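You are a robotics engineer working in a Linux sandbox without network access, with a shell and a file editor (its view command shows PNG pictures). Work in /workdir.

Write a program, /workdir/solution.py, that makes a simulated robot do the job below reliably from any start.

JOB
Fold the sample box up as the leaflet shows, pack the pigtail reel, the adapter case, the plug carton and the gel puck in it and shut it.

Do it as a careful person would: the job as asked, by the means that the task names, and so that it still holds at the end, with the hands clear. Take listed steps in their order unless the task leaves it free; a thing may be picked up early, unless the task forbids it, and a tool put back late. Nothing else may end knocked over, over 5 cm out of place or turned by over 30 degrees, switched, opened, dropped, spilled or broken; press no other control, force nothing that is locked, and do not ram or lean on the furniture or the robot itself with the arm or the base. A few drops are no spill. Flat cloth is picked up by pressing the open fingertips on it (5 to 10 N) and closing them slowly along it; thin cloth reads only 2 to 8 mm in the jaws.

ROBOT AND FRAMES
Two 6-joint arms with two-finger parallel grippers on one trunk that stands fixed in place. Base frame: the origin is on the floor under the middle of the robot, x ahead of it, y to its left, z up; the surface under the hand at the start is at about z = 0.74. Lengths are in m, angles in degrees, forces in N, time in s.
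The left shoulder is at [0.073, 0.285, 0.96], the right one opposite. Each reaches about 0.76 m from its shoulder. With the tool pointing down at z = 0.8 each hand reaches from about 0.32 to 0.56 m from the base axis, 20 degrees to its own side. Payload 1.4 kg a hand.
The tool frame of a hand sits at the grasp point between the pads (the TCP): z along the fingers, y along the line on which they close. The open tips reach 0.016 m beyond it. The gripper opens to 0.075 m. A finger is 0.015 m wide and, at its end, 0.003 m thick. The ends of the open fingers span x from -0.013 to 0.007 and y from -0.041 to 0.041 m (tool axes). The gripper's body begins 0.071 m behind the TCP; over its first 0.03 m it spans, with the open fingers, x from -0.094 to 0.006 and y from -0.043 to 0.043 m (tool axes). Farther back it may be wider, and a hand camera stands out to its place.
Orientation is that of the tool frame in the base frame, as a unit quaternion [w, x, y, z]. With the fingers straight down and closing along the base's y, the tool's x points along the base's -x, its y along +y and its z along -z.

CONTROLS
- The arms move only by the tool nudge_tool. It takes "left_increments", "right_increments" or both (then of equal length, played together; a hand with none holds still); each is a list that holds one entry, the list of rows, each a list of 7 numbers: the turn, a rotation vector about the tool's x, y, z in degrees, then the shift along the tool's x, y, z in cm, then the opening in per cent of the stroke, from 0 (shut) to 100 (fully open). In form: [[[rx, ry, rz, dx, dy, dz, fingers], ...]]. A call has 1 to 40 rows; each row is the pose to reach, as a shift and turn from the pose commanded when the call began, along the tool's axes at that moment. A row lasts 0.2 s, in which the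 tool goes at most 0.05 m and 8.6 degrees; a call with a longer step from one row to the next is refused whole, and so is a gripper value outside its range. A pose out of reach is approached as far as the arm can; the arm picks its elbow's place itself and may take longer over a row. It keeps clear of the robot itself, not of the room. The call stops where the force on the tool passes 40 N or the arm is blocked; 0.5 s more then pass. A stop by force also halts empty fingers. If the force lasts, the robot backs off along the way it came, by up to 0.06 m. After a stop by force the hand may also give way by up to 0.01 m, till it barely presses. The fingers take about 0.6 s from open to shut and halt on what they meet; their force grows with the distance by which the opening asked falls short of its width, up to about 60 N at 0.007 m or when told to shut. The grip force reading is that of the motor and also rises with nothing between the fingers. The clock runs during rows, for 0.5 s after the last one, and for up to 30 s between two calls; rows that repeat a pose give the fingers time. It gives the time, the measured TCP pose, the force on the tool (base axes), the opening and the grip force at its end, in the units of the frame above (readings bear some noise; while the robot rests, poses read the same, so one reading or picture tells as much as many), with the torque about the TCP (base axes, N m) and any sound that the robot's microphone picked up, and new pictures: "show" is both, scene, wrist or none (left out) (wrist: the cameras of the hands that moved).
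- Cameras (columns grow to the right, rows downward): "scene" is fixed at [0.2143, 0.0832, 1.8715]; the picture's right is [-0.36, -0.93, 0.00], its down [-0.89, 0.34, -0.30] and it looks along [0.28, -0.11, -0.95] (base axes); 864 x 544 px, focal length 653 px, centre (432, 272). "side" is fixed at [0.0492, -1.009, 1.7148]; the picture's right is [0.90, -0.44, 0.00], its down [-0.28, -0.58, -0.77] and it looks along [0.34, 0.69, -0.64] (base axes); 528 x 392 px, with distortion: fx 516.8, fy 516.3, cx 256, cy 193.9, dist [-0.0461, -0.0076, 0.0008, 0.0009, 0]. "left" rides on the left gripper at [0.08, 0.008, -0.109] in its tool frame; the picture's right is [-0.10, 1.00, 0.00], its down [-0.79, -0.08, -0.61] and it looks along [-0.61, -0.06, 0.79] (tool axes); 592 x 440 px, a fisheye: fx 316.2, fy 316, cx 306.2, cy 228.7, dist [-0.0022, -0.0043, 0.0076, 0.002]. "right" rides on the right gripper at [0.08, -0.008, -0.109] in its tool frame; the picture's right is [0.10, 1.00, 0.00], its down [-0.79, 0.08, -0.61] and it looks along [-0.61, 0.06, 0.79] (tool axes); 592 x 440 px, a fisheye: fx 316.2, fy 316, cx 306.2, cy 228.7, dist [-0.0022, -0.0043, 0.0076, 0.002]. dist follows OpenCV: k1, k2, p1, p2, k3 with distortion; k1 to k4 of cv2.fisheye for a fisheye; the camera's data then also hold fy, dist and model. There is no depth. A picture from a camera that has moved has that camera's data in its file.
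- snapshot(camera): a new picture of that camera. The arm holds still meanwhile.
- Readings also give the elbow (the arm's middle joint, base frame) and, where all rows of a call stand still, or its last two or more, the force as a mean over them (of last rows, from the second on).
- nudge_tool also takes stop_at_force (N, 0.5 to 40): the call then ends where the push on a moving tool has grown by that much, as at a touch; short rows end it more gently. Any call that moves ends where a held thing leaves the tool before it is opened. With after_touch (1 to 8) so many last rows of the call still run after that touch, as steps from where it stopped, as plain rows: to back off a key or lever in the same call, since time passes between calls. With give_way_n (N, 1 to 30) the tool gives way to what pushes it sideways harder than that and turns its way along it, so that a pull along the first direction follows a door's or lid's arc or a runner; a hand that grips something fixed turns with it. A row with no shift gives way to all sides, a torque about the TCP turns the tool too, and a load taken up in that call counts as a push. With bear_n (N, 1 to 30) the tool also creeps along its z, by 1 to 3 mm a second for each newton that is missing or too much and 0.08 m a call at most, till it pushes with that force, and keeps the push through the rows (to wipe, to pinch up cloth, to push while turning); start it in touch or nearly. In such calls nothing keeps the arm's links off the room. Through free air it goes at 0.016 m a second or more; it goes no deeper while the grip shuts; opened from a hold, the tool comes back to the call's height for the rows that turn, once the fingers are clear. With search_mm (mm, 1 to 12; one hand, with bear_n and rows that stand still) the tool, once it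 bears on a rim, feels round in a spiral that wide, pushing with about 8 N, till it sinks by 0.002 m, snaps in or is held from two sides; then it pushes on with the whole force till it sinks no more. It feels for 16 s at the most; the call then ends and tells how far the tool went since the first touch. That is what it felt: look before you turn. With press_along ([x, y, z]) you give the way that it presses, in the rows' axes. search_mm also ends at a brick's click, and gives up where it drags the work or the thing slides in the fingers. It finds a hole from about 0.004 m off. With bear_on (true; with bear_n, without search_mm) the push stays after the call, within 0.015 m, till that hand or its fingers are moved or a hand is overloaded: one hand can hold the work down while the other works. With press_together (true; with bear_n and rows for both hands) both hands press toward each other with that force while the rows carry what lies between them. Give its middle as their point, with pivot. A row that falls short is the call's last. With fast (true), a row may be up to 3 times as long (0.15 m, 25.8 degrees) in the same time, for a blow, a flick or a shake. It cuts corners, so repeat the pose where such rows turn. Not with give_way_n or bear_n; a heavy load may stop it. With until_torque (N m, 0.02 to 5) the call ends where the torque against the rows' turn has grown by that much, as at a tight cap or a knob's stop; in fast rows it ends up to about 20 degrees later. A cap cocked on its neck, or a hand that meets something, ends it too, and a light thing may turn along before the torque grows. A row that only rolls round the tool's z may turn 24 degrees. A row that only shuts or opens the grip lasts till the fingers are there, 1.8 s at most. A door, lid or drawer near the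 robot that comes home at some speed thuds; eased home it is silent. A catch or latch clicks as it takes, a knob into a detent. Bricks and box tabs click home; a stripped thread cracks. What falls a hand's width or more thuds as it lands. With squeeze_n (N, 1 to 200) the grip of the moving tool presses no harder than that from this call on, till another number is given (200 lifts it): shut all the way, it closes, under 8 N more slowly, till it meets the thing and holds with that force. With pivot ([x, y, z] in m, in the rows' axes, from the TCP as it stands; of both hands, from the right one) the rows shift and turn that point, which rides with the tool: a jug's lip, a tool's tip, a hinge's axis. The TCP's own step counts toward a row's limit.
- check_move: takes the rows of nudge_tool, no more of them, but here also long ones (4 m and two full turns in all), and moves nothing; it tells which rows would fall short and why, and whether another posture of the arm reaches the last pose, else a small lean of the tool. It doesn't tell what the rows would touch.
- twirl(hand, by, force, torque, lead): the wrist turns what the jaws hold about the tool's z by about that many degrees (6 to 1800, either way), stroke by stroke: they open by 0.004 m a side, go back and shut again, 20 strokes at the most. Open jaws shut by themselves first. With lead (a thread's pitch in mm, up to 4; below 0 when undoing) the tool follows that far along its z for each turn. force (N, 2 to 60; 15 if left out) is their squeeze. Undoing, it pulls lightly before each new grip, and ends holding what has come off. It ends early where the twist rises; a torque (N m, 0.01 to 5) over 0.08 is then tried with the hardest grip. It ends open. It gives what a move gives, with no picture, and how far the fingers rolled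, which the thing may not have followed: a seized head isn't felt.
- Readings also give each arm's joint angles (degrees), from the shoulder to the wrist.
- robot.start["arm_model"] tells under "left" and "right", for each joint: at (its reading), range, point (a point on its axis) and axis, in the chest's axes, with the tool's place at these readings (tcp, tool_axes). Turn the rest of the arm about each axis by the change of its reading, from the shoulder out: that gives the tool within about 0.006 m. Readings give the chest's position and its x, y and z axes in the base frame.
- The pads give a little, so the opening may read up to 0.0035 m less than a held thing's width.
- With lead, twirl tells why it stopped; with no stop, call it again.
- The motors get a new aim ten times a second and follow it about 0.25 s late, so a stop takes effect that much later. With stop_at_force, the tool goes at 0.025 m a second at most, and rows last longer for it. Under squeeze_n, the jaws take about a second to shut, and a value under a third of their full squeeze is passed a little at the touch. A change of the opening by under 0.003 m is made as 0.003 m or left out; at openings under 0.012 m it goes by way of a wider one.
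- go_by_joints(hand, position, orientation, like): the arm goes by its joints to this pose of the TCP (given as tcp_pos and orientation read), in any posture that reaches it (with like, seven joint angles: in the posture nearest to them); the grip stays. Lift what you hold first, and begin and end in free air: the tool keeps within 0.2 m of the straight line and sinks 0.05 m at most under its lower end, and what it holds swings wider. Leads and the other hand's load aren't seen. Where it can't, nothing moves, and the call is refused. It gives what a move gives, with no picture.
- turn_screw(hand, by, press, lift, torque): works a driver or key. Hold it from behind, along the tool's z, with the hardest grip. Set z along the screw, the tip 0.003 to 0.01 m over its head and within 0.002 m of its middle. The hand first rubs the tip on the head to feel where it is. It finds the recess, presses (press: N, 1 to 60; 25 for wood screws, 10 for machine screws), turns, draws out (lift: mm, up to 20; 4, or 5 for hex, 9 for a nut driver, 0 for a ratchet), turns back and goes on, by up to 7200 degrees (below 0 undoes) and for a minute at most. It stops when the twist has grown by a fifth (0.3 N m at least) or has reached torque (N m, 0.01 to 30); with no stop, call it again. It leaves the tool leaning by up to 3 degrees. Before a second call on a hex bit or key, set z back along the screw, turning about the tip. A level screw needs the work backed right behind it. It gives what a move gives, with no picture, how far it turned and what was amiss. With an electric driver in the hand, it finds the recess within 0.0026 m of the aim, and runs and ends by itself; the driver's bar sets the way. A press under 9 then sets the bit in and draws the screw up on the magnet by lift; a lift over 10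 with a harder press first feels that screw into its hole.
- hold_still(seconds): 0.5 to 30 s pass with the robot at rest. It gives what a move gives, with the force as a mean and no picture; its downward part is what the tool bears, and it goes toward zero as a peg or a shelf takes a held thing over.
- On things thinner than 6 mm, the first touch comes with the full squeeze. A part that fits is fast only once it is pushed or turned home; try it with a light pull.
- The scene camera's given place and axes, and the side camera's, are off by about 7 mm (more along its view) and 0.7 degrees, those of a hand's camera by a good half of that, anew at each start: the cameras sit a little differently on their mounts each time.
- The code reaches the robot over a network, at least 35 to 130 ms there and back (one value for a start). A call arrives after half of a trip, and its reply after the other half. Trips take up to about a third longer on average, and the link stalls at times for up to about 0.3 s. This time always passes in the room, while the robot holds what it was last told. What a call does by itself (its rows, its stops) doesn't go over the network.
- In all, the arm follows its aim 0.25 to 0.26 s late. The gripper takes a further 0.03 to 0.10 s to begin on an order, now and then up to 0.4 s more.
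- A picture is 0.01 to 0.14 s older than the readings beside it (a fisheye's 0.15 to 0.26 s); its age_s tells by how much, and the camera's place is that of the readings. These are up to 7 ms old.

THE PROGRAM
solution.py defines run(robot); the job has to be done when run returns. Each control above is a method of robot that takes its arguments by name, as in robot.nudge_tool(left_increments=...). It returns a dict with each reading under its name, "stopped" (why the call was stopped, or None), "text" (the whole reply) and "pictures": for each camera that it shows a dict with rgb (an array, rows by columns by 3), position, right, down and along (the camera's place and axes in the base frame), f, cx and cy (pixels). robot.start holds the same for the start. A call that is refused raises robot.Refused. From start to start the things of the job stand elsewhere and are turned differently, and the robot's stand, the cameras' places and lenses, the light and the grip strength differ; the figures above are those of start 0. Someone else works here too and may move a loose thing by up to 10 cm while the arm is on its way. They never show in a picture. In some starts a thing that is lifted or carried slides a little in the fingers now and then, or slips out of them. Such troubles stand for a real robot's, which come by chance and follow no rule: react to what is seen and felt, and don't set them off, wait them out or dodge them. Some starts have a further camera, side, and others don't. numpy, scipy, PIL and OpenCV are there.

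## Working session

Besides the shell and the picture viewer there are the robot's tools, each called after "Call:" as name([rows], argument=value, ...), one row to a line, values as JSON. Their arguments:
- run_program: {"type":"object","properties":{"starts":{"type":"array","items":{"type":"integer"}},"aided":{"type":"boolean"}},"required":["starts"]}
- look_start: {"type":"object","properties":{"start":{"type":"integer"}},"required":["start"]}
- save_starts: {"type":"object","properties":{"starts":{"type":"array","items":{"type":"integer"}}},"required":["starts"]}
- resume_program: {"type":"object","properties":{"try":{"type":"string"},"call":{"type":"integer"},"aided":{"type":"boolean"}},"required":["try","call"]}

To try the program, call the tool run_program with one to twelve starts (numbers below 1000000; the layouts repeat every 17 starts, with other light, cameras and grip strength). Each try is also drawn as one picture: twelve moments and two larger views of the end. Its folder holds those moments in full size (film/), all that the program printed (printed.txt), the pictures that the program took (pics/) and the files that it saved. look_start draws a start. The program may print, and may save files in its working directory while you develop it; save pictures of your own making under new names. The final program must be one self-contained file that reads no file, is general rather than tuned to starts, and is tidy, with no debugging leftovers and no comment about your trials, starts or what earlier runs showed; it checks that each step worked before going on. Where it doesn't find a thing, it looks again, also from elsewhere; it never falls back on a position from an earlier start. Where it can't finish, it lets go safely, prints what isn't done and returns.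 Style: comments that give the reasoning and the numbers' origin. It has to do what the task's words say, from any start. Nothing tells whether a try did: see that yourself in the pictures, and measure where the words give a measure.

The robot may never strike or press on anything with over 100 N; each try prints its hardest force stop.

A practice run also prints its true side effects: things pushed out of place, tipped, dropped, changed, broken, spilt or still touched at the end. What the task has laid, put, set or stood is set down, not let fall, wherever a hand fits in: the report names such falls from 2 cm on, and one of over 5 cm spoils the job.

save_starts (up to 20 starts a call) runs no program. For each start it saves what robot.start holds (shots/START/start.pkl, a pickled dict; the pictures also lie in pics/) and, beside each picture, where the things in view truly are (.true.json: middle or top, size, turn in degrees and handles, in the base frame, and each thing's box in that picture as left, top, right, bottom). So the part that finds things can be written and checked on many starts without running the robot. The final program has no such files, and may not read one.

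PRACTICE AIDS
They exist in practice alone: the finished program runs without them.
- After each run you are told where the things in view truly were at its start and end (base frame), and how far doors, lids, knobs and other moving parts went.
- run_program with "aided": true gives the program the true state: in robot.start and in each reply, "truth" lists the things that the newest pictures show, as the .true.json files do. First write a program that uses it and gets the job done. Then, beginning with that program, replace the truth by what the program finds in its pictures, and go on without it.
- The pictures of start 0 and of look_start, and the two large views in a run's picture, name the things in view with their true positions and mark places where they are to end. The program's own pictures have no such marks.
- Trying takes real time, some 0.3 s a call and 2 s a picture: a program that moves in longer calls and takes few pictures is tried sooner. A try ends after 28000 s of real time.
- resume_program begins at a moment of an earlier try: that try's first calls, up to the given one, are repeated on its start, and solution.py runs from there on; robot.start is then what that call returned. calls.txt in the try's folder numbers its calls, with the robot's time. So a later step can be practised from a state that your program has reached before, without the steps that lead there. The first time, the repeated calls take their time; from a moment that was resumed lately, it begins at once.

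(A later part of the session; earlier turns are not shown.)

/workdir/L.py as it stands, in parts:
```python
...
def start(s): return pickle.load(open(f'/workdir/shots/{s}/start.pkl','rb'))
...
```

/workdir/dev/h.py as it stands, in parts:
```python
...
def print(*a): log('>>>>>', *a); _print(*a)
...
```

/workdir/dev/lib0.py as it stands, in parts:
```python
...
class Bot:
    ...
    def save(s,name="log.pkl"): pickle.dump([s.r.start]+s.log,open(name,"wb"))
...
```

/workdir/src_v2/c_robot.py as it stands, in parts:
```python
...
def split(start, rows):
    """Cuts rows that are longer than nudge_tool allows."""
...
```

Call:
resume_program(try="093_start210", call=459, aided=true)

```text
start 210: the program ran to its end; ended at 701 s after 1 calls; force stops 0; side effects: wb box front is still touched; wb box inner is still touched; picture: runs/098_start210/film.png
truly, at the start (base frame, m): sample box middle [0.4, 0.058, 0.741], turned -121.0 degrees; pigtail reel middle [0.659, 0.159, 0.75], turned -14.0 degrees; sample box inside top [0.401, 0.057, 0.743], turned -121.0 degrees; adapter case middle [0.545, -0.333, 0.75], turned -127.0 degrees; plug carton middle [0.336, 0.41, 0.749], turned 129.0 degrees; gel puck middle [0.447, -0.267, 0.749], turned 93.0 degrees; sample box wall top middle [0.293, 0.122, 0.741], turned to -0.0 degrees (shut 90.0, open 0.0); sample box front wall middle [0.315, 0.109, 0.741], turned to -0.0 degrees (shut 90.0, open 0.0); sample box inner wall middle [0.271, 0.136, 0.741], turned to -0.0 degrees (shut 90.0, open 0.0); sample box left front ear middle [0.372, 0.208, 0.741], turned to -0.0 degrees (shut 90.0, open 0.0); sample box right front ear middle [0.253, 0.013, 0.741], turned to -0.0 degrees (shut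 90.0, open 0.0); sample box left side middle [0.459, 0.155, 0.741], turned to 0.0 degrees (shut 90.0, open 0.0); sample box right side middle [0.34, -0.04, 0.741], turned to 0.0 degrees (shut 90.0, open 0.0); sample box back wall middle [0.485, 0.006, 0.741], turned to -0.0 degrees (shut 90.0, open 0.0); sample box left back ear middle [0.543, 0.104, 0.741], turned to 0.0 degrees (shut 90.0, open 0.0); sample box right back ear middle [0.425, -0.091, 0.741], turned to 0.0 degrees (shut 90.0, open 0.0)
truly, at the end (base frame, m): sample box middle [0.422, 0.021, 0.757], turned 132.0 degrees; pigtail reel middle [0.478, 0.435, 0.75], turned 27.0 degrees; sample box inside top [0.421, 0.02, 0.759], turned 132.0 degrees; adapter case middle [0.359, -0.421, 0.75], turned 179.0 degrees; plug carton middle [0.361, 0.428, 0.749], turned 180.0 degrees; gel puck middle [0.457, -0.425, 0.749], turned 117.0 degrees; sample box wall top middle [0.482, 0.075, 0.787], turned to 69.7 degrees (shut 90.0, open 0.0); sample box inner wall middle [0.477, 0.07, 0.767], turned to 110.3 degrees (shut 90.0, open 0.0); sample box front wall middle [0.481, 0.074, 0.764], turned to 90.0 degrees (shut 90.0, open 0.0); sample box right front ear middle [0.437, 0.12, 0.765], turned to 89.6 degrees (shut 90.0, open 0.0); sample box left front ear middle [0.521, 0.025, 0.765], turned to 89.6 degrees (shut 90.0, open 0.0); sample box right side middle [0.364, 0.093, 0.779], turned to 88.6 degrees (shut 90.0, open 0.0); sample box left side middle [0.486, -0.044, 0.779], turned to 88.6 degrees (shut 90.0, open 0.0); sample box right back ear middle [0.325, 0.025, 0.794], turned to 83.1 degrees (shut 90.0, open 0.0); sample box left back ear middle [0.414, -0.075, 0.794], turned to 83.2 degrees (shut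 90.0, open 0.0); sample box back wall middle [0.354, -0.039, 0.788], turned to 34.4 degrees (shut 90.0, open 0.0)
truly, parts that move: sample box wall top turns from 90 (shut) to 0 (open) degrees: -0 at the start, -0 to 98.3 on the way, 69.7 at the end; sample box front wall turns from 90 (shut) to 0 (open) degrees: -0 at the start, -0 to 92.1 on the way, 90 at the end; sample box inner wall turns from 90 (shut) to 0 (open) degrees: -0 at the start, -0 to 110.4 on the way, 110.3 at the end; sample box left front ear turns from 90 (shut) to 0 (open) degrees: -0 at the start, -19.1 to 140.4 on the way, 89.6 at the end; sample box right front ear turns from 90 (shut) to 0 (open) degrees: -0 at the start, -14.5 to 140.4 on the way, 89.6 at the end; sample box left side turns from 90 (shut) to 0 (open) degrees: 0 at the start, 0 to 143 on the way, 88.6 at the end; sample box right side turns from 90 (shut) to 0 (open) degrees: 0 at the start, 0 to 141.4 on the way, 88.6 at the end; sample box back wall turns from 90 (shut) to 0 (open) degrees: -0 at the start, -3.9 to 82.2 on the way, 34.4 at the end
['left_contact_force: [-1.8, 0.7, 4.8]', 'left_wrist_torque: [0.11, 0.04, 0.1]', 'left_finger_force: 54.9', 'right_contact_force: [0.1, -0.3, 1.0]', 'right_wrist_torque: [-0.04, 0.01, -0.03]', 'right_finger_force: 0.1']
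[('wall top', 69.7), ('inner wall', 110.3), ('front wall', 90.0), ('right front ear', 89.6), ('left front ear', 89.6), ('right side', 88.6), ('left side', 88.6), ('right back ear', 83.1), ('left back ear', 83.2), ('back wall', 34.4)] [([0.422, 0.021, 0.757], 11)]
```

Call:
resume_program(try="093_start210", call=457, aided=true)

```text
start 210: the program ran to its end; ended at 696 s after 1 calls; force stops 0; side effects: none; picture: runs/099_start210/film.png
truly, at the start (base frame, m): sample box middle [0.4, 0.058, 0.741], turned -121.0 degrees; pigtail reel middle [0.659, 0.159, 0.75], turned -14.0 degrees; sample box inside top [0.401, 0.057, 0.743], turned -121.0 degrees; adapter case middle [0.545, -0.333, 0.75], turned -127.0 degrees; plug carton middle [0.336, 0.41, 0.749], turned 129.0 degrees; gel puck middle [0.447, -0.267, 0.749], turned 93.0 degrees; sample box wall top middle [0.293, 0.122, 0.741], turned to -0.0 degrees (shut 90.0, open 0.0); sample box front wall middle [0.315, 0.109, 0.741], turned to -0.0 degrees (shut 90.0, open 0.0); sample box inner wall middle [0.271, 0.136, 0.741], turned to -0.0 degrees (shut 90.0, open 0.0); sample box left front ear middle [0.372, 0.208, 0.741], turned to -0.0 degrees (shut 90.0, open 0.0); sample box right front ear middle [0.253, 0.013, 0.741], turned to -0.0 degrees (shut 90.0, open 0.0); sample box left side middle [0.459, 0.155, 0.741], turned to 0.0 degrees (shut 90.0, open 0.0); sample box right side middle [0.34, -0.04, 0.741], turned to 0.0 degrees (shut 90.0, open 0.0); sample box back wall middle [0.485, 0.006, 0.741], turned to -0.0 degrees (shut 90.0, open 0.0); sample box left back ear middle [0.543, 0.104, 0.741], turned to 0.0 degrees (shut 90.0, open 0.0); sample box right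 back ear middle [0.425, -0.091, 0.741], turned to 0.0 degrees (shut 90.0, open 0.0)
truly, at the end (base frame, m): sample box middle [0.392, 0.04, 0.741], turned 178.0 degrees; pigtail reel middle [0.478, 0.435, 0.75], turned 27.0 degrees; sample box inside top [0.392, 0.038, 0.743], turned 178.0 degrees; adapter case middle [0.359, -0.421, 0.75], turned 179.0 degrees; plug carton middle [0.361, 0.428, 0.749], turned 180.0 degrees; gel puck middle [0.457, -0.425, 0.749], turned 117.0 degrees; sample box wall top middle [0.394, 0.113, 0.788], turned to 69.9 degrees (shut 90.0, open 0.0); sample box inner wall middle [0.394, 0.109, 0.767], turned to 108.3 degrees (shut 90.0, open 0.0); sample box front wall middle [0.395, 0.117, 0.764], turned to 89.7 degrees (shut 90.0, open 0.0); sample box right front ear middle [0.331, 0.115, 0.765], turned to 89.6 degrees (shut 90.0, open 0.0); sample box left front ear middle [0.458, 0.111, 0.765], turned to 89.6 degrees (shut 90.0, open 0.0); sample box right side middle [0.3, 0.043, 0.764], turned to 88.7 degrees (shut 90.0, open 0.0); sample box left side middle [0.484, 0.037, 0.764], turned to 88.7 degrees (shut 90.0, open 0.0); sample box lid flap middle [0.384, -0.206, 0.859], turned to 0.5 degrees (shut 90.0, open 0.0); sample box right back ear middle [0.323, -0.034, 0.764], turned to 83.4 degrees (shut 90.0, open 0.0); sample box left back ear middle [0.456, -0.038, 0.764], turned to 83.4 degrees (shut 90.0, open 0.0)
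truly, parts that move: sample box wall top turns from 90 (shut) to 0 (open) degrees: -0 at the start, -0 to 98.3 on the way, 69.9 at the end; sample box front wall turns from 90 (shut) to 0 (open) degrees: -0 at the start, -0 to 92.1 on the way, 89.7 at the end; sample box inner wall turns from 90 (shut) to 0 (open) degrees: -0 at the start, -0 to 108.3 on the way, 108.3 at the end; sample box left front ear turns from 90 (shut) to 0 (open) degrees: -0 at the start, -19.1 to 140.4 on the way, 89.6 at the end; sample box right front ear turns from 90 (shut) to 0 (open) degrees: -0 at the start, -14.5 to 140.4 on the way, 89.6 at the end; sample box left side turns from 90 (shut) to 0 (open) degrees: 0 at the start, 0 to 143 on the way, 88.7 at the end; sample box right side turns from 90 (shut) to 0 (open) degrees: 0 at the start, 0 to 141.4 on the way, 88.7 at the end; sample box back wall turns from 90 (shut) to 0 (open) degrees: -0 at the start, -3.9 to 82.2 on the way, 34.9 at the end
['left_contact_force: [0.4, -0.1, 1.6]', 'left_wrist_torque: [0.01, 0.02, 0.01]', 'left_finger_force: 0.0', 'right_contact_force: [0.1, -0.3, 1.0]', 'right_wrist_torque: [-0.04, 0.01, -0.03]', 'right_finger_force: 0.1']
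[('wall top', 69.9), ('inner wall', 108.3), ('front wall', 89.7), ('right front ear', 89.6), ('left front ear', 89.6), ('right side', 88.7), ('left side', 88.7), ('lid flap', 0.5), ('right back ear', 83.4), ('left back ear', 83.4)] [([0.392, 0.04, 0.741], 0)]
```

Call:
resume_program(try="093_start210", call=440, aided=true)

```text
start 210: the program ran to its end; ended at 664 s after 1 calls; force stops 0; side effects: none; picture: runs/100_start210/film.png
truly, at the start (base frame, m): sample box middle [0.4, 0.058, 0.741], turned -121.0 degrees; pigtail reel middle [0.659, 0.159, 0.75], turned -14.0 degrees; sample box inside top [0.401, 0.057, 0.743], turned -121.0 degrees; adapter case middle [0.545, -0.333, 0.75], turned -127.0 degrees; plug carton middle [0.336, 0.41, 0.749], turned 129.0 degrees; gel puck middle [0.447, -0.267, 0.749], turned 93.0 degrees; sample box wall top middle [0.293, 0.122, 0.741], turned to -0.0 degrees (shut 90.0, open 0.0); sample box front wall middle [0.315, 0.109, 0.741], turned to -0.0 degrees (shut 90.0, open 0.0); sample box inner wall middle [0.271, 0.136, 0.741], turned to -0.0 degrees (shut 90.0, open 0.0); sample box left front ear middle [0.372, 0.208, 0.741], turned to -0.0 degrees (shut 90.0, open 0.0); sample box right front ear middle [0.253, 0.013, 0.741], turned to -0.0 degrees (shut 90.0, open 0.0); sample box left side middle [0.459, 0.155, 0.741], turned to 0.0 degrees (shut 90.0, open 0.0); sample box right side middle [0.34, -0.04, 0.741], turned to 0.0 degrees (shut 90.0, open 0.0); sample box back wall middle [0.485, 0.006, 0.741], turned to -0.0 degrees (shut 90.0, open 0.0); sample box left back ear middle [0.543, 0.104, 0.741], turned to 0.0 degrees (shut 90.0, open 0.0); sample box right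 back ear middle [0.425, -0.091, 0.741], turned to 0.0 degrees (shut 90.0, open 0.0)
truly, at the end (base frame, m): sample box middle [0.387, 0.035, 0.742], turned 180.0 degrees; pigtail reel middle [0.478, 0.435, 0.75], turned 27.0 degrees; sample box inside top [0.387, 0.033, 0.743], turned 180.0 degrees; adapter case middle [0.359, -0.421, 0.75], turned 179.0 degrees; plug carton middle [0.361, 0.428, 0.749], turned 180.0 degrees; gel puck middle [0.457, -0.425, 0.749], turned 117.0 degrees; sample box wall top middle [0.387, 0.109, 0.787], turned to 81.2 degrees (shut 90.0, open 0.0); sample box inner wall middle [0.387, 0.105, 0.765], turned to 97.7 degrees (shut 90.0, open 0.0); sample box front wall middle [0.387, 0.112, 0.764], turned to 89.4 degrees (shut 90.0, open 0.0); sample box right front ear middle [0.324, 0.109, 0.765], turned to 89.6 degrees (shut 90.0, open 0.0); sample box left front ear middle [0.451, 0.108, 0.765], turned to 89.6 degrees (shut 90.0, open 0.0); sample box right side middle [0.295, 0.036, 0.764], turned to 88.8 degrees (shut 90.0, open 0.0); sample box left side middle [0.479, 0.035, 0.764], turned to 88.8 degrees (shut 90.0, open 0.0); sample box right back ear middle [0.32, -0.042, 0.764], turned to 81.4 degrees (shut 90.0, open 0.0); sample box left back ear middle [0.453, -0.042, 0.764], turned to 81.7 degrees (shut 90.0, open 0.0); sample box back wall middle [0.386, -0.064, 0.742], turned to 0.0 degrees (shut 90.0, open 0.0)
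truly, parts that move: sample box wall top turns from 90 (shut) to 0 (open) degrees: -0 at the start, -0 to 98.3 on the way, 81.2 at the end; sample box front wall turns from 90 (shut) to 0 (open) degrees: -0 at the start, -0 to 92.1 on the way, 89.4 at the end; sample box inner wall turns from 90 (shut) to 0 (open) degrees: -0 at the start, -0 to 104.3 on the way, 97.7 at the end; sample box left front ear turns from 90 (shut) to 0 (open) degrees: -0 at the start, -19.1 to 140.4 on the way, 89.6 at the end; sample box right front ear turns from 90 (shut) to 0 (open) degrees: -0 at the start, -14.5 to 140.4 on the way, 89.6 at the end; sample box left side turns from 90 (shut) to 0 (open) degrees: 0 at the start, 0 to 143 on the way, 88.8 at the end; sample box right side turns from 90 (shut) to 0 (open) degrees: 0 at the start, 0 to 141.4 on the way, 88.8 at the end; sample box back wall turns from 90 (shut) to 0 (open) degrees: -0 at the start, -3.9 to 2.7 on the way, 0 at the end
['left_contact_force: [1.5, 0.1, 1.4]', 'left_wrist_torque: [0.0, 0.03, 0.01]', 'left_finger_force: 0.0', 'right_contact_force: [-0.7, -0.7, 1.3]', 'right_wrist_torque: [-0.04, 0.01, -0.03]', 'right_finger_force: 0.1']
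[('wall top', 81.2), ('inner wall', 97.7), ('front wall', 89.4), ('right front ear', 89.6), ('left front ear', 89.6), ('right side', 88.8), ('left side', 88.8), ('right back ear', 81.4), ('left back ear', 81.7), ('back wall', 0.0)] [([0.387, 0.035, 0.742], 0)]
```

Call:
resume_program(try="093_start210", call=444, aided=true)

```text
start 210: the program ran to its end; ended at 680 s after 1 calls; force stops 0; side effects: wb box front is still touched; wb box inner is still touched; picture: runs/101_start210/film.png
truly, at the start (base frame, m): sample box middle [0.4, 0.058, 0.741], turned -121.0 degrees; pigtail reel middle [0.659, 0.159, 0.75], turned -14.0 degrees; sample box inside top [0.401, 0.057, 0.743], turned -121.0 degrees; adapter case middle [0.545, -0.333, 0.75], turned -127.0 degrees; plug carton middle [0.336, 0.41, 0.749], turned 129.0 degrees; gel puck middle [0.447, -0.267, 0.749], turned 93.0 degrees; sample box wall top middle [0.293, 0.122, 0.741], turned to -0.0 degrees (shut 90.0, open 0.0); sample box front wall middle [0.315, 0.109, 0.741], turned to -0.0 degrees (shut 90.0, open 0.0); sample box inner wall middle [0.271, 0.136, 0.741], turned to -0.0 degrees (shut 90.0, open 0.0); sample box left front ear middle [0.372, 0.208, 0.741], turned to -0.0 degrees (shut 90.0, open 0.0); sample box right front ear middle [0.253, 0.013, 0.741], turned to -0.0 degrees (shut 90.0, open 0.0); sample box left side middle [0.459, 0.155, 0.741], turned to 0.0 degrees (shut 90.0, open 0.0); sample box right side middle [0.34, -0.04, 0.741], turned to 0.0 degrees (shut 90.0, open 0.0); sample box back wall middle [0.485, 0.006, 0.741], turned to -0.0 degrees (shut 90.0, open 0.0); sample box left back ear middle [0.543, 0.104, 0.741], turned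 to 0.0 degrees (shut 90.0, open 0.0); sample box right back ear middle [0.425, -0.091, 0.741], turned to 0.0 degrees (shut 90.0, open 0.0)
truly, at the end (base frame, m): sample box middle [0.394, 0.039, 0.742], turned 179.0 degrees; pigtail reel middle [0.478, 0.435, 0.75], turned 27.0 degrees; sample box inside top [0.394, 0.037, 0.743], turned 179.0 degrees; adapter case middle [0.359, -0.421, 0.75], turned 179.0 degrees; plug carton middle [0.361, 0.428, 0.749], turned 180.0 degrees; gel puck middle [0.457, -0.425, 0.749], turned 117.0 degrees; sample box wall top middle [0.395, 0.112, 0.787], turned to 82.1 degrees (shut 90.0, open 0.0); sample box inner wall middle [0.395, 0.109, 0.765], turned to 98.5 degrees (shut 90.0, open 0.0); sample box front wall middle [0.395, 0.115, 0.764], turned to 90.3 degrees (shut 90.0, open 0.0); sample box right front ear middle [0.331, 0.113, 0.765], turned to 89.8 degrees (shut 90.0, open 0.0); sample box right side middle [0.302, 0.04, 0.764], turned to 88.9 degrees (shut 90.0, open 0.0); sample box left side middle [0.486, 0.037, 0.764], turned to 88.9 degrees (shut 90.0, open 0.0); sample box right back ear middle [0.326, -0.036, 0.764], turned to 83.8 degrees (shut 90.0, open 0.0); sample box left back ear middle [0.459, -0.038, 0.764], turned to 83.8 degrees (shut 90.0, open 0.0); sample box back wall middle [0.392, -0.056, 0.755], turned to 35.5 degrees (shut 90.0, open 0.0); sample box lid middle [0.391, -0.133, 0.809], turned to -0.2 degrees (shut 90.0, open 0.0)
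truly, parts that move: sample box wall top turns from 90 (shut) to 0 (open) degrees: -0 at the start, -0 to 82.7 on the way, 82.1 at the end; sample box front wall turns from 90 (shut) to 0 (open) degrees: -0 at the start, -0 to 90.6 on the way, 90.3 at the end; sample box inner wall turns from 90 (shut) to 0 (open) degrees: -0 at the start, -0 to 99.2 on the way, 98.5 at the end; sample box left front ear turns from 90 (shut) to 0 (open) degrees: -0 at the start, -0 to -0 on the way, -0 at the end; sample box right front ear turns from 90 (shut) to 0 (open) degrees: -0 at the start, -0 to 90 on the way, 89.8 at the end; sample box left side turns from 90 (shut) to 0 (open) degrees: 0 at the start, 0 to 88.9 on the way, 88.9 at the end; sample box right side turns from 90 (shut) to 0 (open) degrees: 0 at the start, 0 to 88.9 on the way, 88.9 at the end; sample box back wall turns from 90 (shut) to 0 (open) degrees: -0 at the start, -0.4 to 82.3 on the way, 35.5 at the end
['left_contact_force: [1.3, 0.1, 1.3]', 'left_wrist_torque: [0.0, 0.03, 0.01]', 'left_finger_force: 0.0', 'right_contact_force: [-1.6, -3.6, 5.2]', 'right_wrist_torque: [-0.07, 0.32, 0.16]', 'right_finger_force: 54.6']
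[('wall top', 82.1), ('inner wall', 98.4), ('front wall', 90.3), ('right front ear', 89.8), ('right side', 88.9), ('left side', 88.9), ('right back ear', 83.8), ('left back ear', 83.8), ('back wall', 35.5), ('lid', -0.2)] [([0.394, 0.039, 0.741], 0)]
```

```bash
cd /workdir; for d in 095_start210 095_start205 095_start206 095_start208; do echo $d; sed -n '/mark front_rolled/,/mark back_up/p' runs/$d/log.txt | grep "W \|held\|!!" | sed -E 's/box [0-9. -]+ y-?[0-9]+ t[0-9]+ e\[[^]]*\]-?[0-9]+//; s/\[ +/[/g; s/  +/ /g' | cut -c1-150; done
```

```text
095_start210
[526] W pinch shut_on_card f89.5 t82.0 i98.5 tilt1 r tip[2 -74 22] miss[2 0 -1][0 0 0] g8.9/55 F[0 1 2] [-0.03 -0.03 0.04]
[529] W raise_back crease_over f90.6 t83.2 i97.4 tilt82 r tip[0 91 150] miss[0 3 -3][1 1 0] g8.9/55 F[0 3 8] [0.55 0.08 -0.1 ]
[531] held 86: r tip[0 92 151] miss[0 3 -3][1 1 0] g8.9/55 F[0 3 9] top=83/81 inner=97/98 back=82/0 E++=89/83 E-+=89/83
[533] W raise_back crease_over f90.1 t82.3 i98.3 tilt0 r tip[-1 -81 23] miss[-1 -8 0][-2 -1 0] g8.9/56 F[1 3 4] [0.03 -0.19 0.15]
095_start205
[507] W pinch shut_on_card f89.6 t81.4 i99.2 tilt1 r tip[3 -70 20] miss[3 3 -3][1 -1 0] g8.7/54 F[0 -1 4] [-0.04 0.09 0.03]
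[510] W raise_back crease_over f90.6 t82.5 i98.1 tilt82 r tip[4 93 151] miss[4 6 -3][1 1 1] g9.0/54 F[1 4 11] [0.66 0.14 -0.05]
[512] held 86: r tip[4 94 151] miss[4 6 -3][0 1 1] g9.0/54 F[1 4 11] top=82/81 back=82/0 E++=89/83 E-+=89/82
[514] W raise_back crease_over f89.7 t80.9 i99.6 tilt0 r tip[-2 -77 22] miss[-2 -3 -1][-2 -1 0] g8.7/54 F[1 3 4] [-0.03 -0.27 0.09]
095_start206
[502] W pinch shut_on_card f89.6 t81.1 i99.4 tilt0 r tip[0 -73 22] miss[0 0 -1][0 0 0] g8.6/57 F[1 -1 2] [-0.04 -0.05 -0.05]
[505] W raise_back crease_over f90.5 t81.9 i98.6 tilt83 r tip[1 92 150] miss[1 4 -3][1 0 0] g8.6/57 F[-2 1 6] [0.28 0.05 0.17]
[507] held 86: r tip[1 92 150] miss[1 4 -3][1 0 0] g8.6/57 F[-2 2 7] back=84/0 E++=89/83 E-+=89/82
[509] W raise_back crease_over f90.1 t81.7 i98.9 tilt0 r tip[-5 -76 24] miss[-5 -2 1][-2 0 0] g8.6/57 F[1 3 3] [0.03 -0.24 0.13]
095_start208
[599] W pinch shut_on_card f89.6 t81.3 i99.2 tilt2 r tip[3 -75 24] miss[3 -1 1][0 0 0] g8.7/52 F[2 3 2] [-0.11 -0.05 -0.05]
[602] W raise_back crease_over f90.6 t83.0 i97.6 tilt81 r tip[-4 95 151] miss[-3 7 -3][1 0 0] g8.7/52 F[-1 2 7] [0.51 0.01 0.06]
[604] held 86: r tip[-3 96 151] miss[-3 7 -3][1 0 0] g8.7/52 F[0 3 6] top=83/81 back=81/0 E++=89/83 E-+=89/82
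[606] W raise_back crease_over f89.5 t82.0 i98.5 tilt0 r tip[2 -87 25] miss[2 -13 2][-3 0 1] g8.7/52 F[1 4 4] [-0.06 -0.16 0.13]
```

```bash
cd /workdir; cat > solution.py <<'P'
def run(robot):
    print([l for l in robot.start["text"].split("\n") if l.startswith("right") and ("force" in l or "tcp" in l or "gap" in l) or "heard" in l or "stop" in l])
    for k in range(3):
        r = robot.snapshot(camera="right")
        print(r["time"], [(t["name"][11:], t["now"]) for t in r["truth"] if "now" in t and "wall" in t["name"]], [(t["centre"], t["tilt"]) for t in r["truth"] if t["name"] == "sample box"])
        r = robot.hold_still(seconds=6)
        print([l for l in r["text"].split("\n") if "heard" in l])
P
```

```text
(no output)
```

Call:
resume_program(try="093_start210", call=445, aided=true)

```text
start 210: the program crashed; ended at 682 s after 1 calls; force stops 0; side effects: none; picture: runs/102_start210/film.png
truly, at the start (base frame, m): sample box middle [0.4, 0.058, 0.741], turned -121.0 degrees; pigtail reel middle [0.659, 0.159, 0.75], turned -14.0 degrees; sample box inside top [0.401, 0.057, 0.743], turned -121.0 degrees; adapter case middle [0.545, -0.333, 0.75], turned -127.0 degrees; plug carton middle [0.336, 0.41, 0.749], turned 129.0 degrees; gel puck middle [0.447, -0.267, 0.749], turned 93.0 degrees; sample box wall top middle [0.293, 0.122, 0.741], turned to -0.0 degrees (shut 90.0, open 0.0); sample box front wall middle [0.315, 0.109, 0.741], turned to -0.0 degrees (shut 90.0, open 0.0); sample box inner wall middle [0.271, 0.136, 0.741], turned to -0.0 degrees (shut 90.0, open 0.0); sample box left front ear middle [0.372, 0.208, 0.741], turned to -0.0 degrees (shut 90.0, open 0.0); sample box right front ear middle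 [0.253, 0.013, 0.741], turned to -0.0 degrees (shut 90.0, open 0.0); sample box left side middle [0.459, 0.155, 0.741], turned to 0.0 degrees (shut 90.0, open 0.0); sample box right side middle [0.34, -0.04, 0.741], turned to 0.0 degrees (shut 90.0, open 0.0); sample box back wall middle [0.485, 0.006, 0.741], turned to -0.0 degrees (shut 90.0, open 0.0); sample box left back ear middle [0.543, 0.104, 0.741], turned to 0.0 degrees (shut 90.0, open 0.0); sample box right back ear middle [0.425, -0.091, 0.741], turned to 0.0 degrees (shut 90.0, open 0.0)
truly, at the end (base frame, m): sample box middle [0.394, 0.039, 0.741], turned 179.0 degrees; pigtail reel middle [0.478, 0.435, 0.75], turned 27.0 degrees; sample box inside top [0.394, 0.037, 0.743], turned 179.0 degrees; adapter case middle [0.359, -0.421, 0.75], turned 179.0 degrees; plug carton middle [0.361, 0.428, 0.749], turned 180.0 degrees; gel puck middle [0.457, -0.425, 0.749], turned 117.0 degrees; sample box wall top middle [0.395, 0.112, 0.787], turned to 81.5 degrees (shut 90.0, open 0.0); sample box inner wall middle [0.395, 0.108, 0.765], turned to 97.5 degrees (shut 90.0, open 0.0); sample box front wall middle [0.395, 0.115, 0.764], turned to 89.4 degrees (shut 90.0, open 0.0); sample box right front ear middle [0.332, 0.113, 0.765], turned to 89.6 degrees (shut 90.0, open 0.0); sample box right side middle [0.302, 0.04, 0.764], turned to 88.9 degrees (shut 90.0, open 0.0); sample box left side middle [0.486, 0.037, 0.764], turned to 88.9 degrees (shut 90.0, open 0.0); sample box right back ear middle [0.326, -0.036, 0.764], turned to 83.8 degrees (shut 90.0, open 0.0); sample box left back ear middle [0.459, -0.038, 0.764], turned to 83.8 degrees (shut 90.0, open 0.0); sample box back wall middle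 [0.392, -0.057, 0.755], turned to 35.5 degrees (shut 90.0, open 0.0); sample box lid middle [0.391, -0.133, 0.809], turned to -0.2 degrees (shut 90.0, open 0.0)
truly, parts that move: sample box wall top turns from 90 (shut) to 0 (open) degrees: -0 at the start, -0 to 82.7 on the way, 81.5 at the end; sample box front wall turns from 90 (shut) to 0 (open) degrees: -0 at the start, -0 to 90.6 on the way, 89.4 at the end; sample box inner wall turns from 90 (shut) to 0 (open) degrees: -0 at the start, -0 to 99.2 on the way, 97.5 at the end; sample box left front ear turns from 90 (shut) to 0 (open) degrees: -0 at the start, -0 to -0 on the way, -0 at the end; sample box right front ear turns from 90 (shut) to 0 (open) degrees: -0 at the start, -0 to 90 on the way, 89.6 at the end; sample box left side turns from 90 (shut) to 0 (open) degrees: 0 at the start, 0 to 88.9 on the way, 88.9 at the end; sample box right side turns from 90 (shut) to 0 (open) degrees: 0 at the start, 0 to 88.9 on the way, 88.9 at the end; sample box back wall turns from 90 (shut) to 0 (open) degrees: -0 at the start, -0.4 to 82.3 on the way, 35.5 at the end
['right_tcp_pos: [0.3802, 0.1111, 0.8225]', 'right_contact_force: [0.4, 0.2, 0.6]', 'right_finger_gap: 0.03', 'right_finger_force: 0.1']
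Traceback (most recent call last):
  File "solution.py", line 5, in run
    print(r["time"], [(t["name"][11:], t["now"]) for t in r["truth"] if "now" in t and "wall" in t["name"]], [(t["centre"], t["tilt"]) for t in r["truth"] if t["name"] == "sample box"])
          ~^^^^^^^^
KeyError: 'time'
```

```bash
cd /workdir; cat > solution.py <<'P'
def run(robot):
    r = robot.snapshot(camera="left")
    print([(t["name"][11:], t["now"]) for t in r["truth"] if "now" in t and "wall" in t["name"]], [(t["centre"], t["tilt"]) for t in r["truth"] if t["name"] == "sample box"])
P
```

```text
(no output)
```

Call:
resume_program(try="093_start210", call=455, aided=true)

```text
start 210: the program ran to its end; ended at 694 s after 1 calls; force stops 0; side effects: none; picture: runs/103_start210/film.png
truly, at the start (base frame, m): sample box middle [0.4, 0.058, 0.741], turned -121.0 degrees; pigtail reel middle [0.659, 0.159, 0.75], turned -14.0 degrees; sample box inside top [0.401, 0.057, 0.743], turned -121.0 degrees; adapter case middle [0.545, -0.333, 0.75], turned -127.0 degrees; plug carton middle [0.336, 0.41, 0.749], turned 129.0 degrees; gel puck middle [0.447, -0.267, 0.749], turned 93.0 degrees; sample box wall top middle [0.293, 0.122, 0.741], turned to -0.0 degrees (shut 90.0, open 0.0); sample box front wall middle [0.315, 0.109, 0.741], turned to -0.0 degrees (shut 90.0, open 0.0); sample box inner wall middle [0.271, 0.136, 0.741], turned to -0.0 degrees (shut 90.0, open 0.0); sample box left front ear middle [0.372, 0.208, 0.741], turned to -0.0 degrees (shut 90.0, open 0.0); sample box right front ear middle [0.253, 0.013, 0.741], turned to -0.0 degrees (shut 90.0, open 0.0); sample box left side middle [0.459, 0.155, 0.741], turned to 0.0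 degrees (shut 90.0, open 0.0); sample box right side middle [0.34, -0.04, 0.741], turned to 0.0 degrees (shut 90.0, open 0.0); sample box back wall middle [0.485, 0.006, 0.741], turned to -0.0 degrees (shut 90.0, open 0.0); sample box left back ear middle [0.543, 0.104, 0.741], turned to 0.0 degrees (shut 90.0, open 0.0); sample box right back ear middle [0.425, -0.091, 0.741], turned to 0.0 degrees (shut 90.0, open 0.0)
truly, at the end (base frame, m): sample box middle [0.394, 0.039, 0.741], turned 179.0 degrees; pigtail reel middle [0.478, 0.435, 0.75], turned 27.0 degrees; sample box inside top [0.394, 0.037, 0.743], turned 179.0 degrees; adapter case middle [0.359, -0.421, 0.75], turned 179.0 degrees; plug carton middle [0.361, 0.428, 0.749], turned 180.0 degrees; gel puck middle [0.457, -0.425, 0.749], turned 117.0 degrees; sample box wall top middle [0.395, 0.112, 0.787], turned to 81.5 degrees (shut 90.0, open 0.0); sample box inner wall middle [0.395, 0.108, 0.765], turned to 97.5 degrees (shut 90.0, open 0.0); sample box front wall middle [0.395, 0.115, 0.764], turned to 89.4 degrees (shut 90.0, open 0.0); sample box right front ear middle [0.332, 0.113, 0.765], turned to 89.6 degrees (shut 90.0, open 0.0); sample box right side middle [0.302, 0.04, 0.764], turned to 88.9 degrees (shut 90.0, open 0.0); sample box left side middle [0.486, 0.037, 0.764], turned to 88.9 degrees (shut 90.0, open 0.0); sample box lid flap middle [0.39, -0.206, 0.861], turned to 0.4 degrees (shut 90.0, open 0.0); sample box right back ear middle [0.326, -0.036, 0.764], turned to 83.8 degrees (shut 90.0, open 0.0); sample box left back ear middle [0.459, -0.038, 0.764], turned to 83.8 degrees (shut 90.0, open 0.0); sample box back wall middle [0.392, -0.057, 0.755], turned to 35.5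 degrees (shut 90.0, open 0.0)
truly, parts that move: sample box wall top turns from 90 (shut) to 0 (open) degrees: -0 at the start, -0 to 81.5 on the way, 81.5 at the end; sample box front wall turns from 90 (shut) to 0 (open) degrees: -0 at the start, -0 to 89.4 on the way, 89.4 at the end; sample box inner wall turns from 90 (shut) to 0 (open) degrees: -0 at the start, -0 to 97.5 on the way, 97.5 at the end; sample box left front ear turns from 90 (shut) to 0 (open) degrees: -0 at the start, -0 to -0 on the way, -0 at the end; sample box right front ear turns from 90 (shut) to 0 (open) degrees: -0 at the start, -0 to 89.6 on the way, 89.6 at the end; sample box left side turns from 90 (shut) to 0 (open) degrees: 0 at the start, 0 to 88.9 on the way, 88.9 at the end; sample box right side turns from 90 (shut) to 0 (open) degrees: 0 at the start, 0 to 88.9 on the way, 88.9 at the end; sample box back wall turns from 90 (shut) to 0 (open) degrees: -0 at the start, -0 to 35.5 on the way, 35.5 at the end
[('wall top', 81.5), ('inner wall', 97.5), ('front wall', 89.4), ('back wall', 35.5)] [([0.394, 0.039, 0.741], 0)]
```

```bash
cd /workdir; d=$(ls -d runs/*|tail -1); ls $d/pics | tail -4; python3 - <<P
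from PIL import Image, ImageDraw
import glob
fs=['runs/093_start210/pics/499_left.png', sorted(glob.glob('$d/pics/*left.png'))[-1]]
im=Image.new('RGB',(1200,1000))
for i,n in enumerate(fs):
    p=Image.open(n).convert('RGB').crop((180,0,380,333)).resize((600,1000),Image.LANCZOS); ImageDraw.Draw(p).text((5,5),n,fill=(255,255,0))
    im.paste(p,(i*600,0))
im.save('/workdir/pics/m.png')
P
```

```text
509_left.json
509_left.png
```

View /workdir/pics/m.png

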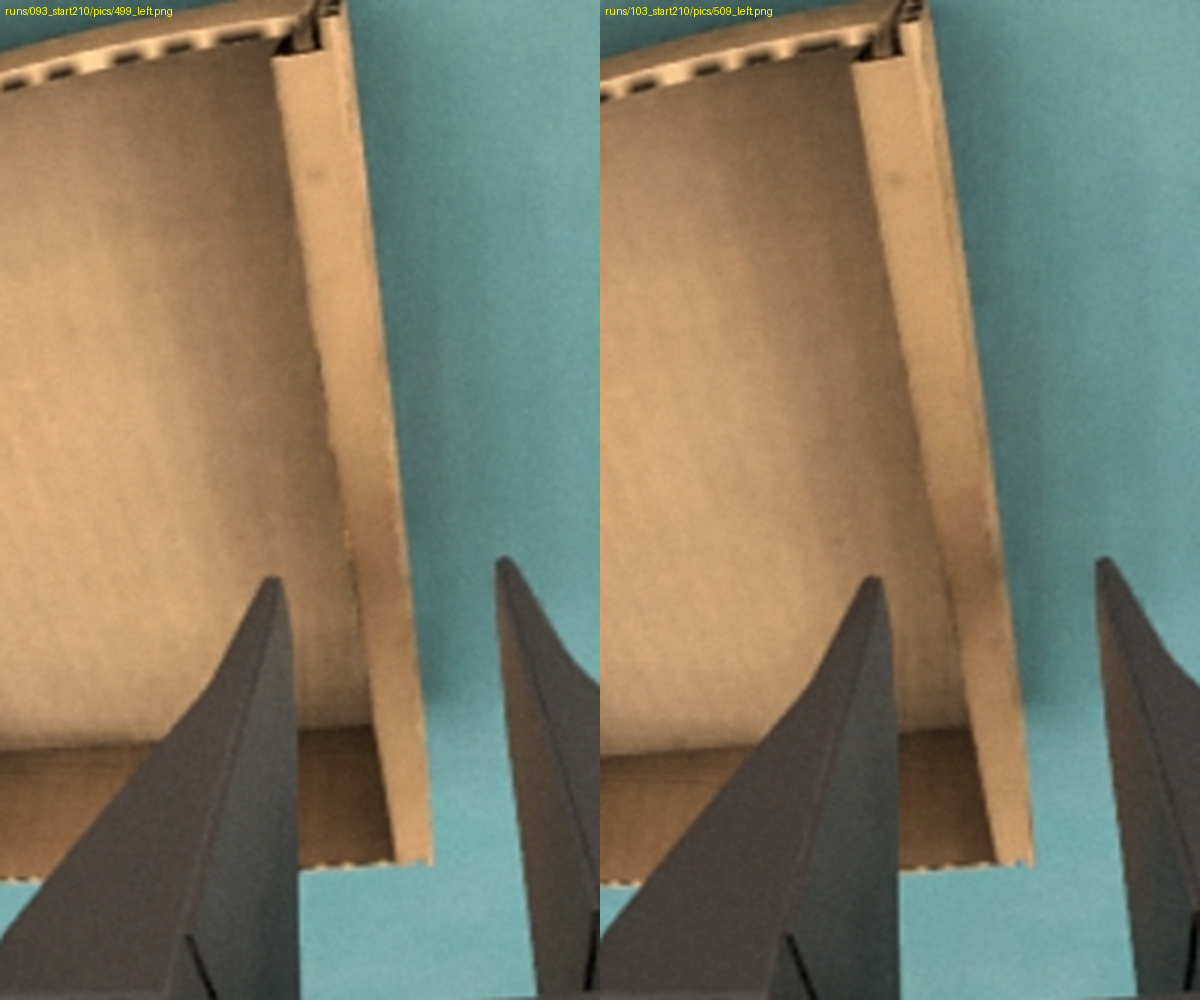

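```bash
cd /workdir && ls && wc -l src/*.py && cat mkfinal && cat mk
```

```text
G.py
L.py
__pycache__
c1.txt
c2.txt
cmp_items.py
cov0.pkl
cov1.pkl
dev
dl
dry.py
dryx.py
final_copy.py
final_v1.py
final_v2.py
geo.py
ld.py
lg
lgf
lgs
log.txt
lr
mk
mkfinal
mont.py
pics
resume.txt
rl
rl2
runs
shots
solution.py
src
src_old
src_v1
src_v2
start0
summ
t.py
t1.py
t10.py
t11.py
t116.py
t12.py
t13.py
t14.py
t15.py
t16.py
t17.py
t18.py
t19.py
t2.py
t20.py
t21.py
t22.py
t23.py
t24.py
t25.py
t26.py
t27.py
t28.py
t3.pkl
t3.py
t30.py
t4.py
t5.py
t6.py
t7.py
t8.py
t9.py
v.py
va.py
wl
   158 src/a_geom.py
   535 src/b_vision.py
   363 src/c_robot.py
   233 src/d_items.py
   829 src/e_fold.py
   131 src/f_main.py
  2249 total
#!/bin/bash
cd /workdir; cat src/[a-f]_*.py | grep -v 'rig\.note(\|self\.note(' > solution.py; python3 -m py_compile solution.py; cp solution.py final_copy.py
awk 'length>120{print "long", FNR}' solution.py; wc -l solution.py
python3 - <<'P'
import ast,collections
src=open('/workdir/solution.py').read(); t=ast.parse(src)
loads=collections.Counter(n.id for n in ast.walk(t) if isinstance(n,ast.Name) and isinstance(n.ctx,ast.Load))
attrs=collections.Counter(n.attr for n in ast.walk(t) if isinstance(n,ast.Attribute) and isinstance(n.ctx,ast.Load))
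for n in ast.walk(t):
    if isinstance(n,(ast.FunctionDef,ast.ClassDef)) and not loads[n.name] and not attrs[n.name] and n.name not in('run','__init__'): print('unused def',n.name)
    if isinstance(n,ast.Attribute) and isinstance(n.ctx,ast.Store) and not attrs[n.attr]: print('unused attr',n.attr)
    if isinstance(n,ast.FunctionDef):
        L={m.id for m in ast.walk(n) if isinstance(m,ast.Name) and isinstance(m.ctx,ast.Load)}
        S={m.id for m in ast.walk(n) if isinstance(m,ast.Name) and isinstance(m.ctx,ast.Store)}|{a.arg for a in n.args.args}
        for s in S-L-{'_','self'}: print('unused',s,'in',n.name)
for n in t.body:
    if isinstance(n,ast.Assign):
        for m in ast.walk(n.targets[0]):
            if isinstance(m,ast.Name) and not loads[m.id]: print('unused global',m.id)
    if isinstance(n,(ast.Import,ast.ImportFrom)):
        for a in n.names:
            if not loads[a.asname or a.name]: print('unused import',a.name)
import builtins
D={n.name for n in ast.walk(t) if isinstance(n,(ast.FunctionDef,ast.ClassDef))}|{m.id for m in ast.walk(t) if isinstance(m,ast.Name) and isinstance(m.ctx,ast.Store)}|{a.arg for a in ast.walk(t) if isinstance(a,ast.arg)}|{a.asname or a.name for a in ast.walk(t) if isinstance(a,ast.alias)}|{h.name for h in ast.walk(t) if isinstance(h,ast.ExceptHandler)}
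print('undefined',[k for k in loads if k not in D and not hasattr(builtins,k)])
P
#!/bin/bash
cd /workdir; cat src/[a-f]_*.py dev/h.py ${1:+dev/$1.py} > solution.py; python3 -m py_compile solution.py
```

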